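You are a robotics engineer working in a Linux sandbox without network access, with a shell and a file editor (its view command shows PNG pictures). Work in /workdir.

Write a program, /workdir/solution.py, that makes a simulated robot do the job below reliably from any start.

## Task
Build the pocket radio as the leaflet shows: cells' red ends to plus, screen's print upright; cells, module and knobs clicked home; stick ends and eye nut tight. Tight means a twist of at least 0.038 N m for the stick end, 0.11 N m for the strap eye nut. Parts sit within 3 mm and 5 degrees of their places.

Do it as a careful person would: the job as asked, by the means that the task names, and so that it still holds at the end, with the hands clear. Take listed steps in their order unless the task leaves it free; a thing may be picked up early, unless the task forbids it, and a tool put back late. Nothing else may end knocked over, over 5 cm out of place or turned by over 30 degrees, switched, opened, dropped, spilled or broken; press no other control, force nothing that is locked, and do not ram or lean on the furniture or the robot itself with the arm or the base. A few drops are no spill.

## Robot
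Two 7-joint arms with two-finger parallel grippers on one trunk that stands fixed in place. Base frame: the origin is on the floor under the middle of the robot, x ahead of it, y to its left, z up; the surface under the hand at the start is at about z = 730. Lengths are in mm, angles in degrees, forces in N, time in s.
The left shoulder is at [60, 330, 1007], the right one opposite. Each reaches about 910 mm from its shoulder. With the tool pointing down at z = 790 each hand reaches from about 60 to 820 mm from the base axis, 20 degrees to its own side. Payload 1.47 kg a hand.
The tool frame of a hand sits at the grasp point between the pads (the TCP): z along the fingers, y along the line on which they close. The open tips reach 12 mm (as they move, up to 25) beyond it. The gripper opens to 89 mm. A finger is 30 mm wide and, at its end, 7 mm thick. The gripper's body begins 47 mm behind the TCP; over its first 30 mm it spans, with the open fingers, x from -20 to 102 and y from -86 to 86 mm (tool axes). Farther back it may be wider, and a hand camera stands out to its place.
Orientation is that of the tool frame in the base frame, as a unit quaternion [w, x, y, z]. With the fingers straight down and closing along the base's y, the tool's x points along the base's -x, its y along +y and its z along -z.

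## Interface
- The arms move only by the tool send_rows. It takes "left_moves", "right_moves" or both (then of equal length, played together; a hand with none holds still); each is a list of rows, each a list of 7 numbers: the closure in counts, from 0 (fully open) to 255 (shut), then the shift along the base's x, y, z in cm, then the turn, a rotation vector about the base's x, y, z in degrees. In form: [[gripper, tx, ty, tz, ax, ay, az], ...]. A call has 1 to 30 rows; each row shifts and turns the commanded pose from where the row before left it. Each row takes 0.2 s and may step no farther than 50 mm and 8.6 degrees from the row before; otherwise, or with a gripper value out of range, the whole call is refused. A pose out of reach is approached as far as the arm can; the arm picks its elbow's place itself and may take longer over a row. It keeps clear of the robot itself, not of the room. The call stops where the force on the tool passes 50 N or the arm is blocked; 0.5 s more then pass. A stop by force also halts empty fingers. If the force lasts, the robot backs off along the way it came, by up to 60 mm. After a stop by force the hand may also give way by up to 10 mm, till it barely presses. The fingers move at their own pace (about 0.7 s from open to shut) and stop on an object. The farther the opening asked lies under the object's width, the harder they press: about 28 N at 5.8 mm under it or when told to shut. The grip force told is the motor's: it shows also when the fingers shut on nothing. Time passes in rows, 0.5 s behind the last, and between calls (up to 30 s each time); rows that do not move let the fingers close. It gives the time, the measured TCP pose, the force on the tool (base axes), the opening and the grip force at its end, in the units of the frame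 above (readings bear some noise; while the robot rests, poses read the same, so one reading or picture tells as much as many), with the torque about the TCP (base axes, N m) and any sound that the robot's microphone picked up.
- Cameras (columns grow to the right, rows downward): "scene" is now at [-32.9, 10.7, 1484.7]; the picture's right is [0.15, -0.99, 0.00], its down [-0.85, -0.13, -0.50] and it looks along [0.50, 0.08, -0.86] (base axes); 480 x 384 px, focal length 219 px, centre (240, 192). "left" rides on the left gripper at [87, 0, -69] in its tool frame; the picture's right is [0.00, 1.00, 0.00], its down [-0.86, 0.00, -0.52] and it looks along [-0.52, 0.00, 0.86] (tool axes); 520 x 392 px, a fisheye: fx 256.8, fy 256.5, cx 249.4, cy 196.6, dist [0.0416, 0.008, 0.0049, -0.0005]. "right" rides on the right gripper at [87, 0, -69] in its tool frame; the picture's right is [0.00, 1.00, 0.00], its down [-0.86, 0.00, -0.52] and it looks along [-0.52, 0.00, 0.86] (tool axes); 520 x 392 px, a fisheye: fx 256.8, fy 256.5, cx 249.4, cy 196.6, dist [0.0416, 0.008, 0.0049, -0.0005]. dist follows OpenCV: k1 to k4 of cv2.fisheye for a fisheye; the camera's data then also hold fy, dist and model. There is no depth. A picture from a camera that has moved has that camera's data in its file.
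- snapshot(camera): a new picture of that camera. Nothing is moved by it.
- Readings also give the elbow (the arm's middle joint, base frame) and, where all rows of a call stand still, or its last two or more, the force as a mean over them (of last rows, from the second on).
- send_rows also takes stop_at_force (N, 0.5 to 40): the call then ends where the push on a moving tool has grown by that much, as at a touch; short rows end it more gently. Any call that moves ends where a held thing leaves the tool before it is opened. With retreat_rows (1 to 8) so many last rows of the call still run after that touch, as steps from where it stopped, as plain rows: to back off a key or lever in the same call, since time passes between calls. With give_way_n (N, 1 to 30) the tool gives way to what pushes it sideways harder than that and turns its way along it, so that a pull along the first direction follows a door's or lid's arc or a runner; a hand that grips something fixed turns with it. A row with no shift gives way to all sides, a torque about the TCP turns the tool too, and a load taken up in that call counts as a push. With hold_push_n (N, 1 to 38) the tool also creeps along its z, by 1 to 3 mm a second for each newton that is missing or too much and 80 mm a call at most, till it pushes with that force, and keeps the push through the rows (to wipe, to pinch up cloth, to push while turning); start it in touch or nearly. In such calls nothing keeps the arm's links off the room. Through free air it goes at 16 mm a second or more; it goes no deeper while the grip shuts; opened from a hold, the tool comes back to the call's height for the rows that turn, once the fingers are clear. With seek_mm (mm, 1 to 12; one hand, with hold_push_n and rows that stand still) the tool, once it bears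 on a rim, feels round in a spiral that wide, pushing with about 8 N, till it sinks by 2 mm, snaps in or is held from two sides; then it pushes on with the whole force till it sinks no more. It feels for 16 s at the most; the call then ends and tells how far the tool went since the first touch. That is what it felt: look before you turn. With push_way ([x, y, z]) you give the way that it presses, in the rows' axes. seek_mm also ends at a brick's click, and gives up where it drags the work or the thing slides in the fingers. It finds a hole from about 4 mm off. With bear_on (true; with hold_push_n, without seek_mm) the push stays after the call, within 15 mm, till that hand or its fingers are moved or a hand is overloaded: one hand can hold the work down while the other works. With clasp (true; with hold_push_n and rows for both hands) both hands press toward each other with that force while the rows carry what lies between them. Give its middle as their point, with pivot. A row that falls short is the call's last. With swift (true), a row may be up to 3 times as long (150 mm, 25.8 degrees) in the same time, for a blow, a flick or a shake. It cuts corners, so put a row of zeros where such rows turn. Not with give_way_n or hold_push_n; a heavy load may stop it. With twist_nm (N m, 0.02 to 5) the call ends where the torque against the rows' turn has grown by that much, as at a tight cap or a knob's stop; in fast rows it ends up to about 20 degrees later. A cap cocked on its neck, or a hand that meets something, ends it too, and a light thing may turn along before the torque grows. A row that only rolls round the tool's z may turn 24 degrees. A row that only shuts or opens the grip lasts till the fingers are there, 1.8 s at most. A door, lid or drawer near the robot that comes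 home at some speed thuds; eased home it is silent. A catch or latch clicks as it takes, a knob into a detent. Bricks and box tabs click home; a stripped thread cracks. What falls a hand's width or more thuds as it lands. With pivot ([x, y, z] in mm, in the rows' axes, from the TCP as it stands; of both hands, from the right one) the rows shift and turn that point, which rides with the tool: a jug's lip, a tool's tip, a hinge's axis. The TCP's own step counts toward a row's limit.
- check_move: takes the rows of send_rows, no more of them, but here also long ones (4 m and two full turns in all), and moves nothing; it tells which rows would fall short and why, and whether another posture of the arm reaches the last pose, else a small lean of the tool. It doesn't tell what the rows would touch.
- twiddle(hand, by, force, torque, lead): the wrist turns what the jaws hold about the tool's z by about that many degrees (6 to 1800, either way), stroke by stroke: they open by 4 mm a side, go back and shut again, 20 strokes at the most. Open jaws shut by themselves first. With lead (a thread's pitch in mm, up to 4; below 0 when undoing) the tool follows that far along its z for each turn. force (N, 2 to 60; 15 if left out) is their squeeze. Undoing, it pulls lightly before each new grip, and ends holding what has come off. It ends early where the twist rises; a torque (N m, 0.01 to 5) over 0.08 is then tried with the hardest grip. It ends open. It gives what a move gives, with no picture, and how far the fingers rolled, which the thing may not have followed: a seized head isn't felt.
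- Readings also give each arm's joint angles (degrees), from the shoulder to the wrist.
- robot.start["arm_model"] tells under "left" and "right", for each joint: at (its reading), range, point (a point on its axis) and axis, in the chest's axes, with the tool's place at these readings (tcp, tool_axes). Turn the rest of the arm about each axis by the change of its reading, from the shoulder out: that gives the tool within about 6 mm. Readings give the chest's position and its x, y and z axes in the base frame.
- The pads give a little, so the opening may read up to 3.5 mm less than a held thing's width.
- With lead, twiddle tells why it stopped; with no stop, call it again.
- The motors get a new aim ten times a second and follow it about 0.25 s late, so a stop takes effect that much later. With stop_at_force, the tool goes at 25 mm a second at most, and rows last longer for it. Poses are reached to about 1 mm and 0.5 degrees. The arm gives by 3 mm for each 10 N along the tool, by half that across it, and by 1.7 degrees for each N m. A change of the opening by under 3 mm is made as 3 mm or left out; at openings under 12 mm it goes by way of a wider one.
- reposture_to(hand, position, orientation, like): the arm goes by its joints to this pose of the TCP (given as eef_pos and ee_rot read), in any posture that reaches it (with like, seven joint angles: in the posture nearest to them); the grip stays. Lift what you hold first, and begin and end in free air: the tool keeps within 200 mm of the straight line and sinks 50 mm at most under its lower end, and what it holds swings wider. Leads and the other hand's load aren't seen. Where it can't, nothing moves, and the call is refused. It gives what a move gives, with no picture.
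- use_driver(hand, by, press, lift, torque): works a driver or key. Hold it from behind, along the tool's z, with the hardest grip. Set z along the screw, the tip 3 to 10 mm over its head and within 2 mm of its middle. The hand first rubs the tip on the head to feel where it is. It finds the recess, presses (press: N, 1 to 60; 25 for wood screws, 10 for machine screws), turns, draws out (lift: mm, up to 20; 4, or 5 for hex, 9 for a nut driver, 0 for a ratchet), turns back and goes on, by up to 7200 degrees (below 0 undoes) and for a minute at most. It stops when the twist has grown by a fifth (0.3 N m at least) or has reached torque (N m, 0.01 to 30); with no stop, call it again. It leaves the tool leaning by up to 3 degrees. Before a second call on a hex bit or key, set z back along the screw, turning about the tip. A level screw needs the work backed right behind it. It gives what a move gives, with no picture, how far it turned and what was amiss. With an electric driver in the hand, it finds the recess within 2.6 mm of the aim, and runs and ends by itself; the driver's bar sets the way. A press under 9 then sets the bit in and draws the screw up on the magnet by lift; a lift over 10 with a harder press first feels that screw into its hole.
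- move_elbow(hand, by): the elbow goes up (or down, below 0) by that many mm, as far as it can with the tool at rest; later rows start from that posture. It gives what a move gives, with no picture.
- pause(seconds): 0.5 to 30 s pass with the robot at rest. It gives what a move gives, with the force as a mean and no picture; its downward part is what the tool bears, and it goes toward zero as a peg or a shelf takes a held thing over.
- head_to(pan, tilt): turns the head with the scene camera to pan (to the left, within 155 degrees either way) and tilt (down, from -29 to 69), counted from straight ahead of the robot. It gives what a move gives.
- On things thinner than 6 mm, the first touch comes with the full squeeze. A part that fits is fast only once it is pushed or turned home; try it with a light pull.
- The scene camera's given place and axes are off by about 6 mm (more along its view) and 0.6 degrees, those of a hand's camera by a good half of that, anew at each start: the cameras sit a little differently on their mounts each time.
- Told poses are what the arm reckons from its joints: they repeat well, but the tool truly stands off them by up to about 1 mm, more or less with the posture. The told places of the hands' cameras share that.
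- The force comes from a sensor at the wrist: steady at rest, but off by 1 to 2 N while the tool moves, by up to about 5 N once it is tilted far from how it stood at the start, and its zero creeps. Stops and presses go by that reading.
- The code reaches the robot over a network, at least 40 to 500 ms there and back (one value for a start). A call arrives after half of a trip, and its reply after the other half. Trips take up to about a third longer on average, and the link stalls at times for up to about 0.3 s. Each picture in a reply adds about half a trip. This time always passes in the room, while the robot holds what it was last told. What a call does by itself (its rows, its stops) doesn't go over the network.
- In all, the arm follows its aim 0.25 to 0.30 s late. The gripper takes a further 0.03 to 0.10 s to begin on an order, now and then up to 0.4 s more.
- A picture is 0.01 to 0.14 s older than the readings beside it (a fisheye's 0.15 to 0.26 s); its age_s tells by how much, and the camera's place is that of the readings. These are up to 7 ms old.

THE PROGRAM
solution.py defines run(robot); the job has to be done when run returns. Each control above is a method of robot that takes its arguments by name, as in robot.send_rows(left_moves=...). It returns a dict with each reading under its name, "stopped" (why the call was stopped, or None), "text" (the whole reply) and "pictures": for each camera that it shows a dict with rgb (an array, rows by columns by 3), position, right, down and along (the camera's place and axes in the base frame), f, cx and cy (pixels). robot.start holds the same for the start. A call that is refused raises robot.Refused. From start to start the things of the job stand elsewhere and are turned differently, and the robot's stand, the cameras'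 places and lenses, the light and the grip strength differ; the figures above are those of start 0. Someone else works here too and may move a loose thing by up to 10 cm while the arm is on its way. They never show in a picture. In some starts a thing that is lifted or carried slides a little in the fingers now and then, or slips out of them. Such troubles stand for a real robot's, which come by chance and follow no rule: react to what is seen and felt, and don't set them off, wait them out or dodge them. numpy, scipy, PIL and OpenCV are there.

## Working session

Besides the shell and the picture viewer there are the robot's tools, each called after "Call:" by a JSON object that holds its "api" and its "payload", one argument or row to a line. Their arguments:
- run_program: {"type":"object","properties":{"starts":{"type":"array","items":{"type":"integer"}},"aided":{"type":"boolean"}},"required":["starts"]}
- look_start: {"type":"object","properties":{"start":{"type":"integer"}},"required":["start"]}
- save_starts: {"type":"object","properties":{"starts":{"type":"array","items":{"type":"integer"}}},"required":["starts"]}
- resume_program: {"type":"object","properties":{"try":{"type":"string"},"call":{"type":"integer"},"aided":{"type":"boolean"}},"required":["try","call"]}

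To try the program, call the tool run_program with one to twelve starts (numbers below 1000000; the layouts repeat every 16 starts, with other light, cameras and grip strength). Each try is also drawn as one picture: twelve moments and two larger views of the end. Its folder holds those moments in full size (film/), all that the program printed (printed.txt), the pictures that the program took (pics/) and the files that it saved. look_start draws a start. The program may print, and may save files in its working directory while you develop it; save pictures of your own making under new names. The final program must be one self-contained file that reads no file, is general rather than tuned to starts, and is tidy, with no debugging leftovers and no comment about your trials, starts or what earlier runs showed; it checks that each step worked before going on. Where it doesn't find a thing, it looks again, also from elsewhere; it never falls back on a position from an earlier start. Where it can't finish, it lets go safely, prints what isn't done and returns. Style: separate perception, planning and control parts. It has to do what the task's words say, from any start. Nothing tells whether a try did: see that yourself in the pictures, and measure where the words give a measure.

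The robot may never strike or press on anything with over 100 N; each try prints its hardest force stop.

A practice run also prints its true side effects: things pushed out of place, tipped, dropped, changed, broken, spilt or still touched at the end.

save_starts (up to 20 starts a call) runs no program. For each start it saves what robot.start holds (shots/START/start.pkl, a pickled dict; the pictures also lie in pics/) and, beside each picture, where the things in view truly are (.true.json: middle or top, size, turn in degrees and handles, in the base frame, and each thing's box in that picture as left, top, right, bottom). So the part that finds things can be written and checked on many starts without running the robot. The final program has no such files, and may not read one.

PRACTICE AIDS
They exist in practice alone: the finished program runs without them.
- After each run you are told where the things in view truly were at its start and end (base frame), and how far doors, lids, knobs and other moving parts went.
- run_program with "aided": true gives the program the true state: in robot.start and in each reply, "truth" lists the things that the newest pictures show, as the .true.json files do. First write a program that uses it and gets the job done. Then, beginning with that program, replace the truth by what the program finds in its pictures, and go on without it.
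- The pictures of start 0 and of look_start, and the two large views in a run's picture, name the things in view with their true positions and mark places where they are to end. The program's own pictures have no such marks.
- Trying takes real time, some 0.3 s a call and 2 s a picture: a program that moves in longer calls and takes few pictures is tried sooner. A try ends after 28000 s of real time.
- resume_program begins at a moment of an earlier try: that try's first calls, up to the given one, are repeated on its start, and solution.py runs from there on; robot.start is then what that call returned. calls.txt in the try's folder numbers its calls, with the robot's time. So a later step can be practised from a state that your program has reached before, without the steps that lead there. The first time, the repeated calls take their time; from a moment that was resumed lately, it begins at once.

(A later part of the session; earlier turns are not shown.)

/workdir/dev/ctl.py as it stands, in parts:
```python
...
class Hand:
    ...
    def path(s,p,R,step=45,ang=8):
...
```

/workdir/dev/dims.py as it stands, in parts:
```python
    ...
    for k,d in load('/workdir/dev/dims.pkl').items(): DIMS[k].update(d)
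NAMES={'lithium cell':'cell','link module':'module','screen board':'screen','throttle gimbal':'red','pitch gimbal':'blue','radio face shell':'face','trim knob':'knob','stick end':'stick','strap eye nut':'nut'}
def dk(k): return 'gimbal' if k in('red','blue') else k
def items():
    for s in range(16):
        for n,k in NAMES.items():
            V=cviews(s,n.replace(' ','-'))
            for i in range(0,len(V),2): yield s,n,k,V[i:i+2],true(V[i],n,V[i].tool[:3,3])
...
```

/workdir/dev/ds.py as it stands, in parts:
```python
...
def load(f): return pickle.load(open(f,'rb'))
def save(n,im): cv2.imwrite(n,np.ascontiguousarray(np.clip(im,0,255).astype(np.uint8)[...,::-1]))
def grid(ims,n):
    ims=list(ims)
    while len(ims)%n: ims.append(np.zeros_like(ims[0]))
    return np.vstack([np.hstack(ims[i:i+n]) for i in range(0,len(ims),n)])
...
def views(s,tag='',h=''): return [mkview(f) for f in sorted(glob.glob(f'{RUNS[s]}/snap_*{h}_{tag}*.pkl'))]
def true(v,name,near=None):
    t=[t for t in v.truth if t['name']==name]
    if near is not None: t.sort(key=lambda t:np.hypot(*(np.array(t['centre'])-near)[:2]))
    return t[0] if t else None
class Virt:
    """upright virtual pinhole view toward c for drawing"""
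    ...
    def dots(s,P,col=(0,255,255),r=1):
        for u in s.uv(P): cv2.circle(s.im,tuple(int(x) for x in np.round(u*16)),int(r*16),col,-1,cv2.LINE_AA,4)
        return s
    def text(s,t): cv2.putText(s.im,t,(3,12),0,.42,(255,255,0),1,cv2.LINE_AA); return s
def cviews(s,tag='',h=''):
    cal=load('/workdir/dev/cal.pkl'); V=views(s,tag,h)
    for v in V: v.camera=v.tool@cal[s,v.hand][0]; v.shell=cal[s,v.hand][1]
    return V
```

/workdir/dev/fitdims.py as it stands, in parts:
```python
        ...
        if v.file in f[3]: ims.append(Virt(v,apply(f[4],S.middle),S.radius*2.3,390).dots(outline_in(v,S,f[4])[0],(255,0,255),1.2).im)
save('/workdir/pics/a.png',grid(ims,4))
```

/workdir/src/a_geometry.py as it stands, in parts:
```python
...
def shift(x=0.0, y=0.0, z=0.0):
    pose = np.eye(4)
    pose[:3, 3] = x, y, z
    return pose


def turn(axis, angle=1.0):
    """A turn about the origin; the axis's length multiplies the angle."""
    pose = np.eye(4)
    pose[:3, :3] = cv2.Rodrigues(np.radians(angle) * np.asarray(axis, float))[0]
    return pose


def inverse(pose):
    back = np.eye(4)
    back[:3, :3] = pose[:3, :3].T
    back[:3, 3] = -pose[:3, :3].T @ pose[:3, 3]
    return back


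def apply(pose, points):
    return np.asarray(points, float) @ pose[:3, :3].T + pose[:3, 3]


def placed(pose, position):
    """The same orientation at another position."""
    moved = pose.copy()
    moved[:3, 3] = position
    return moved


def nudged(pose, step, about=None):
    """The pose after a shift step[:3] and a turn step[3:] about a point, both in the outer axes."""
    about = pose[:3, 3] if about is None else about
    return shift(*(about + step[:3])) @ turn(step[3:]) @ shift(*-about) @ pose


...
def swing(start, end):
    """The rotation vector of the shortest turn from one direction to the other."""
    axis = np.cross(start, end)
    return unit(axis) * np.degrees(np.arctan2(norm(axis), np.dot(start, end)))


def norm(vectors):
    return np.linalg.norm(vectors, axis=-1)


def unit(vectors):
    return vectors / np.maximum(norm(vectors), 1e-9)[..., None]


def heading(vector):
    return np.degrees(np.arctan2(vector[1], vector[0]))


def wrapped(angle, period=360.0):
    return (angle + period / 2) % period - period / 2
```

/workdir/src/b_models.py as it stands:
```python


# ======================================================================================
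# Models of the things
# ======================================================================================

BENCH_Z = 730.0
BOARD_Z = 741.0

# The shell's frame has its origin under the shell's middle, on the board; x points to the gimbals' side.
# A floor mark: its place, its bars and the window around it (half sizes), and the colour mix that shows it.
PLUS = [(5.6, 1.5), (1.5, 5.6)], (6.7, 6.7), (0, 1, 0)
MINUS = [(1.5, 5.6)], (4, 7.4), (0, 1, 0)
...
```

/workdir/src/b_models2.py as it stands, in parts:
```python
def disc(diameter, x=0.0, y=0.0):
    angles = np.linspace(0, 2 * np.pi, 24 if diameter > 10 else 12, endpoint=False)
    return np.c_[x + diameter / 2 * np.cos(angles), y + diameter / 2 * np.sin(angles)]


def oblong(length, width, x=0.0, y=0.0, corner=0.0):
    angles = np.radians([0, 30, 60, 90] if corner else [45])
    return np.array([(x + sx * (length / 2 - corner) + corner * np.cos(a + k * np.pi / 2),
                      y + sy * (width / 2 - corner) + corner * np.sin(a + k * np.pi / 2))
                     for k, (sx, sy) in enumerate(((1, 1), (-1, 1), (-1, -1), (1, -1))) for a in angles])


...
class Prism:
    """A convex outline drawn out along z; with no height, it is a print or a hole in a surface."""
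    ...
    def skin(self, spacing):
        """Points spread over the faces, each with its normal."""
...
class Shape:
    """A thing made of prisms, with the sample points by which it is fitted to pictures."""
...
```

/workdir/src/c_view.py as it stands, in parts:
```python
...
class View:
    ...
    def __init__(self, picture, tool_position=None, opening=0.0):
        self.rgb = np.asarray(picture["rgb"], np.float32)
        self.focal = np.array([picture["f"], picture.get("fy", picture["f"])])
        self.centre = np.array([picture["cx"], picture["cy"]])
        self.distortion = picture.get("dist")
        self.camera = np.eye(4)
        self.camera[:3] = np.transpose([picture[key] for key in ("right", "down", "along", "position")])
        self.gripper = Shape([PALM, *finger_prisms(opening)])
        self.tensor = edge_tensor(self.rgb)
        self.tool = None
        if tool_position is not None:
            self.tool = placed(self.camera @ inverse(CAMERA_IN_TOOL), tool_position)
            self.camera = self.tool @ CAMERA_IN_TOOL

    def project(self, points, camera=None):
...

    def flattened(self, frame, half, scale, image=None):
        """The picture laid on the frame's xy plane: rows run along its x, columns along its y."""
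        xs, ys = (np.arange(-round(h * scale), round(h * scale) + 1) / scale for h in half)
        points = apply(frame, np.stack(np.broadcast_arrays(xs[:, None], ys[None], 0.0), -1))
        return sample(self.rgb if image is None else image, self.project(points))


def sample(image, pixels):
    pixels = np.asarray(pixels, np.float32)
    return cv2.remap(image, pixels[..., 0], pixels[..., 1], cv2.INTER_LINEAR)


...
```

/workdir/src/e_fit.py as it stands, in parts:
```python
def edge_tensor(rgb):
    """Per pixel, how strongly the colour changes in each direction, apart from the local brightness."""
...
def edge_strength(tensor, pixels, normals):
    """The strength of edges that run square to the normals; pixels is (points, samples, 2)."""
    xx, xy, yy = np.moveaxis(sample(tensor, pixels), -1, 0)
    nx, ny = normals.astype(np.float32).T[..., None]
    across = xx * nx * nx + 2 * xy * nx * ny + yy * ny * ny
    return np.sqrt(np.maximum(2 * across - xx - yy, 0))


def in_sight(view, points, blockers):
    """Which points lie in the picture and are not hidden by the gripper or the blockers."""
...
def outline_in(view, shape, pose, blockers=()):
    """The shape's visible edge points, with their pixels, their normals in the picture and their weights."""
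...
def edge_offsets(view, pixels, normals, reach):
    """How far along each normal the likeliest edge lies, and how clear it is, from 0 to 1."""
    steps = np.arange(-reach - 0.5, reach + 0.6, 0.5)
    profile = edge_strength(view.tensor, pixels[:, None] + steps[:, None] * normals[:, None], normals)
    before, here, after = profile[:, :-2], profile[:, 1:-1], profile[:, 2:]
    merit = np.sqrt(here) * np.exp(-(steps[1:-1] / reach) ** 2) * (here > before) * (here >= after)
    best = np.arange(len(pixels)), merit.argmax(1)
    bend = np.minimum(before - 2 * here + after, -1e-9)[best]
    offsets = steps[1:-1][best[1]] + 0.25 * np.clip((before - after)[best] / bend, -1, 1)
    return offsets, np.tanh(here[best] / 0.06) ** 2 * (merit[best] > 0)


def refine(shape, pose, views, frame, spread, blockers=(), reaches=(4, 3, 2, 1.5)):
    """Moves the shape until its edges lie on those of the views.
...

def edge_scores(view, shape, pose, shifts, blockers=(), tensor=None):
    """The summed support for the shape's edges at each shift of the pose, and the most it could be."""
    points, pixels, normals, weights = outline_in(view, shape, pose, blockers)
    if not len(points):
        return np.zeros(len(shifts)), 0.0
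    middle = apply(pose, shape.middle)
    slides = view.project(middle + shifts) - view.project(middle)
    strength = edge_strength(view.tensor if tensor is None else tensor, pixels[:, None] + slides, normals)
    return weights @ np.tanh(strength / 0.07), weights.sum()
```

```bash
cd /workdir && python3 - <<'E'
s=open('src/b_models.py').read()
s=s[:s.index('FLOOR_MARKS =')]+'''FLOOR_MARKS = [((-42.0, 25.5, 3.2), *PLUS), ((-42.0, -49.5, 3.2), *PLUS),
               ((-42.0, 50.65, 3.2), *MINUS), ((-42.0, -24.35, 3.2), *MINUS),
               ((29.3, 43.9, 3.2), [(2.4, 17.75)], (6.7, 20), (1, 0, -1)),
               ((29.3, -44.05, 3.2), [(4.0, 17.75)], (6.7, 20), (-1, 0, 1))]
'''
open('src/b_models.py','w').write(s)
import pickle,numpy as np
c=pickle.load(open('dev/cal.pkl','rb'))
for k in c: c[k][1][1,3]-=.45; c[k][1][0,3]-=.05
pickle.dump(c,open('dev/cal.pkl','wb'))
E
cat > src/b_models3.py <<'E'

SIDES = (1, -1)
ALONG_Y = turn(X, -90)

# Things that stay where they are, in the shell's frame.
BACK_SHELL = Shape([Prism(oblong(130, 158, corner=12), 0, 7.5, "dark"), Prism(disc(4.7, 9), 30, 53.5, "steel")], 4)
JIG = Shape([Prism(outline, 0, 6.5) for a in SIDES for b in SIDES
             for outline in (oblong(6, 36, 68.8 * a, 68 * b), oblong(36, 6, 53.8 * a, 83 * b))])
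BOARD = Shape([Prism(oblong(300, 640, -35), -30, 0)]
              + [Prism(oblong(3, 44, x, y), 0, 3) for x in (-127.5, -106.5) for y in (167, 268)]
              + [Prism(oblong(30, 7, -30, y), 0, 6.5) for y in (-181.5, -241.7)])
BENCH = Shape([Prism(oblong(3000, 3000), -60, BENCH_Z - BOARD_Z)])
SURROUNDINGS = Shape([Prism(oblong(400, 700, 200), -50, 330, pose=shift(155, -30, -11) @ turn(Y, 25)),
                      Prism(oblong(90, 110, 195, 315), -11, 16), Prism(oblong(400, 400, 180, 715), -11, 5)])

# The parts, each in a frame that lies as the shell's once the part is in its place.
CELL = Shape([Prism(disc(18.3), -22.1, 32.3, "green", ALONG_Y), Prism(disc(18.3), -31.3, -22.1, "red", ALONG_Y),
              Prism(disc(6), -32.4, -31.3, None, ALONG_Y, edged=False)], 3)
MODULE = Shape([Prism(oblong(33.2, 23.2), 0, 24.7, "brass")], 3)
SCREEN = Shape([Prism(oblong(21.8, 108), 0, 1.0, "board"), Prism(oblong(21.3, 51.8), 1.0, 12.7, "dark"),
                Prism(oblong(16.5, 46.6), 12.7, 12.7, "display"), Prism(oblong(7.9, 9.7, 0, -15), 12.7, 12.7, "dark")]
               + [prism for side in SIDES for prism in (
                   Prism(oblong(11, 11, 0, 44 * side), 1.0, 7.7, "steel"),
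                   Prism(disc(5.5, 0, 44 * side), 7.7, 25.3, "steel"),
                   Prism(disc(4.4, 0, 32 * side), 1.0, 1.0))], 3)
FACE_SHELL = Shape([Prism(oblong(129.8, 157.8, corner=11.2), 0, 25.9, "white"),
                    Prism(oblong(16.6, 47.6, -12), 25.9, 25.9),
                    Prism(oblong(42, 29, 24.5, corner=4), 25.9, 38, "grey"),
                    Prism(disc(10, 34), 38, 38, "white"), Prism(disc(6.8, 9), 38, 38)]
                   + [Prism(disc(size, x, 44 * side), 25.9, 25.9)
                      for side in SIDES for size, x in ((39.4, 29), (8.5, -12))], 6)
KNOB = Shape([Prism(disc(15.6), 0, 12.4, "orange")], 2)
STICK_END = Shape([Prism(disc(12.5), 0, 17.5, "steel")], 2)
EYE_NUT = Shape([Prism(disc(16.4), 0, 10.1, "brass"), Prism(disc(14, 0, 16.8), -1.4, 1.4, "brass", turn(X, 90))]
                + [Prism(disc(8.6, 0, 16.8), z, z, None, turn(X, 90)) for z in (-1.4, 1.4)], 2)


def gimbal_shape(colour):
    return Shape([Prism(oblong(45.9, 45.9, corner=3), 0, 26.2, "dark"), Prism(disc(38.2), 26.2, 30.6, colour),
                  Prism(disc(31.1), 30.6, 30.6, "dark"), Prism(disc(7), 30.6, 39, None, edged=False),
                  Prism(disc(3.8), 39, 48, "steel")]
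                 + [Prism(disc(3.8, 19 * a, 19 * b), 26.8, 26.8) for a in SIDES for b in SIDES], 4)
E
cat > /tmp/t.py <<'E'
import sys; sys.path.insert(0,'/workdir/dev')
from dims import *
SH={'cell':CELL,'module':MODULE,'screen':SCREEN,'red':gimbal_shape('red'),'blue':gimbal_shape('blue'),'face':FACE_SHELL,'knob':KNOB,'stick':STICK_END,'nut':EYE_NUT}
fits=load('dev/fits.pkl'); D={}
for s in range(16):
    F=[f for f in fits if f[0]==s]
    for v in cviews(s):
        if '_cal' in v.file: continue
        g=np.stack(np.meshgrid(np.arange(-180,111,10.),np.arange(-315,316,10.),[0.]),-1).reshape(-1,3); g=g[(abs(g[:,0])>75)|(abs(g[:,1])>90)]
        P=apply(v.shell,g); P=P[in_sight(v,P,[])]; col=sample(v.rgb,v.project(P)[None])[0]; wood=np.median(col,0)
        free=lambda P: P[np.min([norm((P-t['centre'])[:,:2])-max(t['size'])*.75 for t in v.truth if t['name'] in NAMES],0)>0]
        D.setdefault('wood',[]).append(sample(v.rgb,v.project(free(P))[None])[0][::7]/wood); D.setdefault('ref',[]).append(wood[None])
        g=np.stack(np.meshgrid(np.arange(-240,150,10.),np.arange(-420,421,10.),[-11.]),-1).reshape(-1,3); g=g[(abs(g[:,0]+35)>160)|(abs(g[:,1])>330)]
        P=apply(v.shell,g); P=free(P[in_sight(v,P,[(BOARD,v.shell)])])
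        if len(P): D.setdefault('mat',[]).append(sample(v.rgb,v.project(P)[None])[0][::7]/wood)
        for f in F:
            if not(v.file in f[3] or 'survey' in v.file): continue
            S=SH[f[2]]; p=f[4]; P=apply(p,S.skin[:,0]); N=S.skin[:,1]@p[:3,:3].T
            ok=((unit(v.camera[:3,3]-P)*N).sum(1)>.3)&in_sight(v,P,[(S,p)])
            if not ok.any(): continue
            c=sample(v.rgb,v.project(P[ok])[None])[0]/wood
            for n in set(S.colours[ok]): D.setdefault(n if n not in('brass','steel','red','dark') else n+'_'+f[2],[]).append(c[S.colours[ok]==n][::2])
D={k:np.vstack(v) for k,v in D.items()}; pickle.dump(D,open('dev/colours.pkl','wb'))
im=np.zeros((900,1500,3),np.uint8)
for i,(k,c) in enumerate(D.items()):
    if k=='ref': continue
    l=np.log(c+.06); f=np.c_[l[:,0]-l[:,1],l[:,2]-l[:,1],l.mean(1)]
    print(f'{k:14s}',len(c),'rg',np.percentile(f[:,0],[5,50,95]),'bg',np.percentile(f[:,1],[5,50,95]),'L',np.percentile(f[:,2],[5,50,95]))
E
python3 /tmp/t.py
```

```text
wood           32283 rg [-0.08  0.    0.04] bg [-0.08  0.    0.1 ] L [-0.2   0.08  0.29]
mat            23243 rg [-0.36 -0.31 -0.14] bg [0.08 0.16 0.22] L [-0.41 -0.05  0.23]
red_cell       1005 rg [0.15 0.78 1.17] bg [-0.14  0.05  0.22] L [-0.99 -0.52  0.04]
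green          6010 rg [-0.95 -0.77 -0.25] bg [-0.49 -0.36 -0.05] L [-0.92 -0.4   0.09]
white          8363 rg [-0.17 -0.14 -0.05] bg [0.15 0.26 0.31] L [-0.33  0.36  0.55]
grey           790 rg [-0.17 -0.14 -0.1 ] bg [0.22 0.28 0.33] L [-0.75 -0.38 -0.01]
orange         3958 rg [0.08 0.38 0.54] bg [-0.73 -0.37 -0.04] L [-1.   -0.23  0.15]
steel_stick    3470 rg [-0.18 -0.1   0.03] bg [-0.03  0.19  0.3 ] L [-0.44  0.04  0.56]
brass_nut      1736 rg [-0.1   0.06  0.22] bg [-0.73 -0.25  0.09] L [-0.86 -0.29  0.32]
brass_module   3240 rg [-0.11  0.08  0.2 ] bg [-0.74 -0.47 -0.01] L [-0.82 -0.38  0.32]
dark_screen    713 rg [-0.41 -0.1   0.07] bg [-0.25 -0.06  0.17] L [-1.83 -1.12 -0.13]
board          1185 rg [-0.73 -0.41 -0.17] bg [-0.22 -0.08  0.18] L [-1.14 -0.67 -0.03]
steel_screen   981 rg [-0.41 -0.17 -0.05] bg [-0.07  0.16  0.29] L [-0.86 -0.17  0.44]
display        1231 rg [-0.24 -0.2  -0.12] bg [0.09 0.17 0.29] L [-0.01  0.28  0.48]
steel_red      65 rg [-0.23 -0.11  0.04] bg [0.19 0.24 0.31] L [-0.38  0.02  0.42]
dark_red       1776 rg [-0.16  0.06  0.76] bg [-0.16  0.17  0.3 ] L [-1.48 -0.88 -0.12]
red_red        401 rg [0.09 0.72 1.2 ] bg [-0.06  0.17  0.27] L [-1.52 -0.75  0.17]
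blue           753 rg [-0.76 -0.48 -0.26] bg [0.43 0.72 0.91] L [-1.38 -0.6   0.27]
dark_blue      3477 rg [-0.37 -0.13  0.07] bg [-0.09  0.3   0.64] L [-1.48 -0.87 -0.18]
steel_blue     133 rg [-0.22 -0.15 -0.09] bg [0.22 0.3  0.42] L [-0.43  0.05  0.55]
```

```bash
cd /workdir && cat > src/b_models4.py <<'E'


# Colours against the board's wood, as log(red / green), log(blue / green) and log brightness: mean and spread.
COLOURS = {"wood": ((0.0, 0.0, -0.03), (0.04, 0.055, 0.28)), "mat": ((-0.31, 0.16, -0.1), (0.05, 0.045, 0.3)),
           "red": ((0.8, 0.1, -0.6), (0.3, 0.13, 0.45)), "green": ((-0.72, -0.33, -0.4), (0.18, 0.12, 0.35)),
           "blue": ((-0.48, 0.72, -0.6), (0.15, 0.16, 0.5)), "orange": ((0.36, -0.37, -0.25), (0.12, 0.2, 0.35)),
           "brass": ((0.06, -0.42, -0.25), (0.09, 0.22, 0.45)), "white": ((-0.13, 0.25, 0.3), (0.05, 0.06, 0.28)),
           "grey": ((-0.14, 0.28, -0.38), (0.04, 0.05, 0.25)), "steel": ((-0.11, 0.2, 0.05), (0.06, 0.08, 0.35)),
           "display": ((-0.19, 0.18, 0.28), (0.05, 0.07, 0.2)), "board": ((-0.45, -0.08, -0.67), (0.17, 0.12, 0.33)),
           "dark": ((-0.1, 0.17, -1.0), (0.13, 0.16, 0.4))}

UPRIGHT = np.eye(4)
LYING = turn(Y, 90)


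class Kind:
    """A sort of part: its shape, the colours that give it away and the ways in which it can lie.

    A rest is an orientation with the turn about the vertical after which the part looks the same.
    """

    def __init__(self, name, shape, colours, blob, rests):
        self.name, self.shape, self.colours, self.blob, self.rests = name, shape, colours, blob, rests


KINDS = {kind.name: kind for kind in (
    Kind("face shell", FACE_SHELL, ("white",), 60, [(UPRIGHT, 360)]),
    Kind("pitch gimbal", gimbal_shape("blue"), ("blue", "dark"), 22, [(UPRIGHT, 90), (LYING, 360)]),
    Kind("throttle gimbal", gimbal_shape("red"), ("red", "dark"), 22, [(UPRIGHT, 90), (LYING, 360)]),
    Kind("cell", CELL, ("green",), 18, [(UPRIGHT, 360)]),
    Kind("screen board", SCREEN, ("board", "display"), 36, [(UPRIGHT, 360)]),
    Kind("link module", MODULE, ("brass",), 15, [(UPRIGHT, 180), (LYING, 180)]),
    Kind("knob", KNOB, ("orange",), 7, [(UPRIGHT, 0), (LYING, 180)]),
    Kind("eye nut", EYE_NUT, ("brass",), 8,
         [(LYING @ turn(Z, roll), 360) for roll in (0, 60, 120)] + [(turn(Y, 115) @ turn(Z, 90), 360), (UPRIGHT, 180)]),
    Kind("stick end", STICK_END, ("steel",), 7, [(LYING, 180), (UPRIGHT, 0)]))}


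def ground_height(site, points):
    """The height of the bench, the board or what is fixed on it under each point."""
    local = apply(inverse(site), points)
    heights = np.full(len(local), BENCH_Z - BOARD_Z)
    for solid in BOARD.solids + JIG.solids + BACK_SHELL.solids[:1]:
        inside = (np.abs(local[:, :2] - solid.outline.mean(0)) < np.ptp(solid.outline, axis=0) / 2).all(1)
        heights[inside] = np.maximum(heights[inside], solid.high)
    return heights + BOARD_Z
E
python3 - <<'E'
s=open('/workdir/src/c_view.py').read()
s=s.replace("""        self.tensor = edge_tensor(self.rgb)
""","""        self.tensors = {0: edge_tensor(self.rgb)}
        self.tints, self.likeness = None, {}
""")
s=s.replace('''    def flattened(''','''    def tensor(self, blur=0):
        """The edge tensor, smeared over so many pixels for a rough search."""
        if blur not in self.tensors:
            self.tensors[blur] = cv2.GaussianBlur(self.tensors[0], (0, 0), blur) * np.hypot(1, blur)
        return self.tensors[blur]

    def balance(self, site):
        """Takes the board's wood as the measure for all colours."""
        spots = np.array([(x, y, 0) for x in range(-180, 111, 12) for y in range(-312, 313, 12)
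                          if abs(x) > 75 or abs(y) > 90])
        spots = apply(site, spots)
        spots = spots[in_sight(self, spots, [])]
        rgb = cv2.GaussianBlur(self.rgb, (0, 0), 0.7)
        colours = sample(rgb, self.project(spots)[None])[0] if len(spots) > 30 else rgb[:200:4, ::4].reshape(-1, 3)
        red, green, blue = colours.T
        woody = colours[(red > 1.05 * green) & (green > 1.15 * blue)]
        logs = np.log(rgb / np.median(woody if len(woody) > 20 else colours, 0) + 0.06)
        self.tints = logs @ np.float32([[1, 0, 1 / 3], [-1, -1, 1 / 3], [0, 1, 1 / 3]])

    def colour(self, name):
        """Per pixel, from 0 to 1, how much more it looks like this colour than like the ground."""
        def density(key):
            mean, spread = np.float32(COLOURS[key])
            return np.exp(-0.5 * (((self.tints - mean) / spread) ** 2).sum(2)) / spread.prod()

        if not self.likeness:
            self.likeness["ground"] = density("wood") + density("mat") + 2.0
        if name not in self.likeness:
            own = density(name)
            self.likeness[name] = own / (own + self.likeness["ground"])
        return self.likeness[name]

    def flattened(''')
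open('/workdir/src/c_view.py','w').write(s)
s=open('/workdir/src/e_fit.py').read()
s=s.replace("edge_strength(view.tensor, ","edge_strength(view.tensor(), ")
s=s[:s.index('def edge_scores')]+'''def agreement(shape, pose, views, shifts=np.zeros((1, 3)), blockers=(), slack=0.0):
    """How well the views bear out the shape's edges and colours at each shift of the pose, from 0 to 1."""
    edges, most, colours = np.zeros(len(shifts)), 1e-9, {}
    middle = apply(pose, shape.middle)
    for view in views:
        slides = view.project(middle + shifts) - view.project(middle)
        _, pixels, normals, weights = outline_in(view, shape, pose, blockers)
        if len(pixels):
            blur = round(0.5 * slack * view.focal[0] / norm(middle - view.camera[:3, 3]))
            edges += weights @ np.tanh(edge_strength(view.tensor(blur), pixels[:, None] + slides, normals) / 0.06)
            most += weights.sum()
        points = apply(pose, shape.skin[:, 0])
        facing = (unit(view.camera[:3, 3] - points) * (shape.skin[:, 1] @ pose[:3, :3].T)).sum(1)
        chosen = np.flatnonzero(facing > 0.25)
        chosen = chosen[in_sight(view, points[chosen], [*blockers, (shape, pose)])]
        for name in set(shape.colours[chosen]):
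            pixels = view.project(points[chosen[shape.colours[chosen] == name]])
            colours.setdefault(name, []).append(sample(view.colour(name), pixels[:, None] + slides))
    if not colours:
        return np.zeros(len(shifts))
    colours = [np.vstack(parts) for parts in colours.values()]
    return 0.6 * edges / most + 0.4 * np.average([c.mean(0) for c in colours], 0, [len(c) ** 0.5 for c in colours])
'''
open('/workdir/src/e_fit.py','w').write(s)
E
cat > src/f_find.py <<'E'


def candidates(kind, views, site, centre, half, count):
    """The places within a window where the kind's colours gather in a blob of its size."""
    frame = placed(site, (*centre[:2], BOARD_Z + kind.shape.middle[2]))
    half = np.add(half, 2 * kind.blob) // 2 * 2
    cells = np.stack(np.meshgrid(*(np.arange(-h, h + 1, 8.0) for h in half), [0.0], indexing="ij"), -1)
    totals, cover = 0.0, 1e-6
    for view in views:
        points = apply(frame, cells.reshape(-1, 3))
        weight = in_sight(view, points, []) * unit(view.camera[:3, 3] - points)[:, 2] ** 4
        maps = np.dstack([view.flattened(frame, half, 0.5, view.colour(name)) for name in kind.colours])
        weight = cv2.resize(weight.reshape(cells.shape[:2]), maps.shape[1::-1])[..., None]
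        totals, cover = totals + weight * maps, cover + weight
    response = 1.0
    for layer in np.moveaxis(totals / (cover + 0.02), -1, 0):
        inner, outer = (cv2.GaussianBlur(layer, (0, 0), kind.blob * factor) for factor in (0.35, 0.9))
        response = response * np.maximum(inner - outer, 0)
    response = response ** (1 / len(kind.colours))
    tops = np.argwhere((response >= cv2.dilate(response, np.ones((kind.blob | 1,) * 2))) & (response > 0.02))
    tops = sorted(tops, key=lambda top: -response[tuple(top)])
    inside = [top * 2.0 - half for top in tops if (np.abs(top * 2.0 - half) <= half - 2 * kind.blob + 2).all()]
    return [apply(frame, (*place, 0)) for place in inside[:count]]


def restings(shape, orientation, place, site):
    """The poses in which the shape could lie about this place: level, or leaning where the ground steps."""
    pose = shift(*place[:2]) @ orientation @ shift(*-shape.middle)
    points = apply(pose, shape.edges[:, 0])
    points = points[points[:, 2] < points[:, 2].min() + 6]
    slopes = np.mgrid[-0.45:0.46:0.05, -0.45:0.46:0.05].reshape(2, -1).T
    found = {}
    for offset in (0 * X, 6 * X, -6 * X, 6 * Y, -6 * Y):
        ground = ground_height(site, points + offset)
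        lifts = ((ground - points[:, 2]) - slopes @ (points - place)[:, :2].T).max(1)
        best = np.argmin(lifts + 0.5 * norm(slopes)) if np.ptp(ground) else norm(slopes).argmin()
        lean = swing(Z, np.r_[-slopes[best], 1])
        key = (*np.round(lean / 8), round(lifts[best] / 4))
        found.setdefault(key, nudged(pose, np.r_[0, 0, lifts[best], lean], np.r_[place[:2], 0]))
    return list(found.values())


def examine(kind, views, site, place, blockers=(), rests=None):
    """The likeliest pose of a part near this place, and how well it agrees with the views."""
    shape = kind.shape
    slack = max(shape.radius / 12, 1.5)
    steps = np.arange(-5, 6) * max(slack * 0.7, 1.6)
    shifts = np.array([(x, y, 0) for x in steps for y in steps])
    guesses = []
    for rest, period in rests or kind.rests:
        for yaw in np.arange(0, max(period, 1), 10 if shape.radius > 20 else 20):
            for pose in restings(shape, turn(Z, yaw) @ rest, place, site):
                scores = agreement(shape, pose, views, shifts, blockers, slack)
                guesses.append((scores.max(), shift(*shifts[scores.argmax()]) @ pose))
    fits = [settle(kind, pose, views, site, blockers, slack) for _, pose in sorted(guesses, key=lambda g: -g[0])[:5]]
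    return max(fits, key=lambda fit: fit[1])


def settle(kind, pose, views, site, blockers=(), slack=2.0):
    """Refines the pose of a part that lies on the ground; it may lean only where the ground steps."""
    shape = kind.shape
    middle = apply(pose, shape.middle)
    scale = max(view.focal[0] / norm(middle - view.camera[:3, 3]) for view in views)
    ground = ground_height(site, middle + 1.1 * (apply(pose, shape.corners) - middle))
    spread = [3, 3, 2, 4, 4, 6] if np.ptp(ground) else [3, 3, 0.1, 0.1, 0.1, 6]
    reaches = np.geomspace(max(1.5 * slack * scale, 2.5), 1.5, 5).round(1)
    pose = refine(shape, pose, views, shift(*middle), spread, blockers, reaches)
    return pose, agreement(shape, pose, views, blockers=blockers)[0]
E
cat >> dev/ds.py <<'E'
NAMES={'lithium cell':'cell','link module':'link module','screen board':'screen board','throttle gimbal':'throttle gimbal','pitch gimbal':'pitch gimbal','radio face shell':'face shell','trim knob':'knob','stick end':'stick end','strap eye nut':'eye nut'}
def tilt(p): return np.degrees(np.arccos(np.clip(p[2,2],-1,1)))
E
cat > dev/test_close.py <<'E'
import sys; sys.path.insert(0,'/workdir/dev')
from ds import *
import time
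res={}; bad=[]
for s in range(16):
    for n,k in NAMES.items():
        if sys.argv[1:] and not any(a in k for a in sys.argv[1:]): continue
        VV=cviews(s,n.replace(' ','-')); K=KINDS[k]
        for i in range(0,len(VV),2):
            V=VV[i:i+2]; t=true(V[0],n,V[0].tool[:3,3]); c=np.array(t['centre']); site=V[0].shell; t0=time.time()
            for v in V: v.balance(site)
            cs=candidates(K,V,site,c+[3,-4,0],(30,30),1)
            if not cs: print('no candidate',s,k); continue
            p,sc=examine(K,V,site,cs[0]); e=apply(p,K.shape.middle)-c
            ey=wrapped(heading(p[:3,2] if t['tilt']>60 and k not in('cell','link module') else p[:3,1] if k=='cell' else p[:3,0])-t['yaw'],90) if k!='knob' else 0
            if k in('cell','screen board','face shell'): ey=wrapped(heading(-p[:3,1])-t['yaw'])
            et=0 if k=='cell' else min(abs(tilt(p)-t['tilt']),abs(180-tilt(p)-t['tilt']) if k in('stick end','link module') else 99)
            res.setdefault(k,[]).append([sc,norm(cs[0][:2]-c[:2]),*e,ey,et,time.time()-t0])
            if norm(e)>2.2 or abs(ey)>4 or et>2.5:
                print(s,k,'sc %.2f'%sc,'cand',cs[0][:2]-c[:2],'e',e,'yaw %.1f tilt %.1f true %d'%(ey,tilt(p),t['tilt']))
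                bad+=[Virt(v,c,K.shape.radius*2.8,250).dots(outline_in(v,K.shape,p)[0],(255,0,255),1).text(f'{s} {k}').im for v in V]
for k,r in res.items():
    r=np.array(r); print(k,len(r),'score',np.percentile(r[:,0],[0,50]),'cand max %.1f'%r[:,1].max(),'mean',r[:,2:].mean(0),'sd',r[:,2:-1].std(0))
if os.path.exists('/workdir/pics/a.png'): os.remove('/workdir/pics/a.png')
if bad: save('/workdir/pics/a.png',grid(bad[:36],6))
E
time python3 dev/test_close.py
```

```text
0 stick end sc 0.57 cand [-3.   -3.99] e [-0.92  0.6   0.25] yaw 16.0 tilt 90.0 true 90
0 eye nut sc 0.67 cand [-8.99  2.02] e [-0.42  0.97  0.21] yaw 7.6 tilt 90.0 true 89
1 eye nut sc 0.66 cand [-7.   -6.02] e [ 0.22 -1.2   0.2 ] yaw -4.1 tilt 90.0 true 89
2 stick end sc 0.54 cand [ 3. -0.] e [0.16 0.75 0.25] yaw 10.4 tilt 90.0 true 90
2 eye nut sc 0.62 cand [-1. -6.] e [-0.18  0.22  0.2 ] yaw -5.3 tilt 90.0 true 89
4 stick end sc 0.70 cand [ 0.99 -2.01] e [ 0.28 -0.23  0.25] yaw 4.9 tilt 90.0 true 90
5 stick end sc 0.64 cand [ 1. -2.] e [-0.01 -0.09  0.26] yaw -4.2 tilt 90.0 true 90
6 link module sc 0.80 cand [-2.99  2.01] e [ 1.13  0.73 -0.38] yaw -4.7 tilt 90.0 true 90
6 stick end sc 0.75 cand [1.02 0.01] e [ 0.74 -0.91  0.27] yaw -8.1 tilt 90.0 true 90
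6 stick end sc 0.68 cand [1.01 0.  ] e [0.1  0.05 0.25] yaw -6.1 tilt 90.0 true 90
6 eye nut sc 0.75 cand [-0.96  4.02] e [-0.27 -0.53  0.24] yaw 10.5 tilt 90.0 true 90
7 screen board sc 0.80 cand [1. 4.] e [-0.59 -0.43 -0.07] yaw -0.1 tilt 11.7 true 19
7 eye nut sc 0.64 cand [-1. -6.] e [ 0.86 -1.3  -2.12] yaw -6.0 tilt 98.8 true 89
9 eye nut sc 0.72 cand [-4.92  6.06] e [-0.51 -0.45  0.2 ] yaw -5.4 tilt 90.0 true 89
10 link module sc 0.76 cand [-5.02  1.97] e [-0.52  0.32 -2.82] yaw -2.0 tilt 3.4 true 0
10 stick end sc 0.73 cand [-1.02 -0.03] e [-0.89 -0.46  0.24] yaw 4.1 tilt 90.0 true 90
12 stick end sc 0.62 cand [ 0.99 -0.01] e [-0.39  0.36  0.24] yaw -4.1 tilt 90.0 true 90
13 stick end sc 0.69 cand [0.98 1.99] e [1.53 0.89 0.27] yaw -4.8 tilt 90.0 true 90
14 stick end sc 0.69 cand [1.03 0.01] e [ 0.7  -0.23  0.23] yaw 14.9 tilt 90.0 true 90
14 eye nut sc 0.73 cand [-5.01 -5.94] e [ 0.48 -1.05  0.2 ] yaw -14.6 tilt 90.0 true 90
15 eye nut sc 0.61 cand [-3.   -4.01] e [0.78 0.51 0.22] yaw -5.7 tilt 90.0 true 89
cell 32 score [0.85 0.92] cand max 15.6 mean [ 0.07 -0.09  0.09 -0.29  0.    0.43] sd [0.57 0.7  0.41 0.43 0.  ]
link module 16 score [0.7 0.8] cand max 9.9 mean [ 0.09  0.13 -0.91 -0.5   0.44  0.28] sd [0.49 0.64 0.58 1.39 0.93]
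screen board 16 score [0.77 0.82] cand max 16.0 mean [-0.09 -0.09 -0.26 -0.18  0.72  0.72] sd [0.3  0.55 0.64 0.3  1.74]
throttle gimbal 16 score [0.83 0.85] cand max 12.2 mean [ 0.21  0.02 -0.08 -0.2   0.41  0.63] sd [0.41 0.64 0.49 0.51 0.37]
pitch gimbal 16 score [0.84 0.89] cand max 6.4 mean [0.05 0.16 0.01 0.15 0.14 0.51] sd [0.28 0.64 0.18 0.48 0.23]
face shell 16 score [0.95 0.97] cand max 11.2 mean [ 0.12  0.04 -0.07 -0.01  0.22  0.62] sd [0.38 0.68 0.24 0.41 0.14]
knob 32 score [0.59 0.9 ] cand max 5.4 mean [0.11 0.03 0.21 0.   0.16 0.15] sd [0.35 0.47 0.14 0.   0.43]
stick end 33 score [0.54 0.69] cand max 5.0 mean [ 0.02 -0.16  0.27  0.67  0.04  0.15] sd [0.54 0.65 0.08 5.09 0.19]
eye nut 16 score [0.61 0.68] cand max 9.2 mean [ 0.03 -0.35  0.   -1.11  1.36  0.57] sd [0.48 0.77 0.57 5.73 2.22]
real	1m25.571s
user	1m24.963s
sys	0m0.612s
```

```bash
cd /workdir && ls && wc -l src/*.py dev/*.py
```

```text
dev
pics
runs
shots
solution.py
src
start0
   81 src/a_geometry.py
   17 src/b_models.py
  125 src/b_models2.py
   42 src/b_models3.py
   46 src/b_models4.py
   90 src/c_view.py
   55 src/d_calib.py
  109 src/e_fit.py
   68 src/f_find.py
   60 dev/ba.py
   37 dev/base.py
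   38 dev/collect.py
  110 dev/ctl.py
   29 dev/dims.py
   38 dev/ds.py
   49 dev/fitdims.py
   23 dev/kin.py
   17 dev/rec.py
   25 dev/test_close.py
   47 dev/vis.py
 1106 total
```

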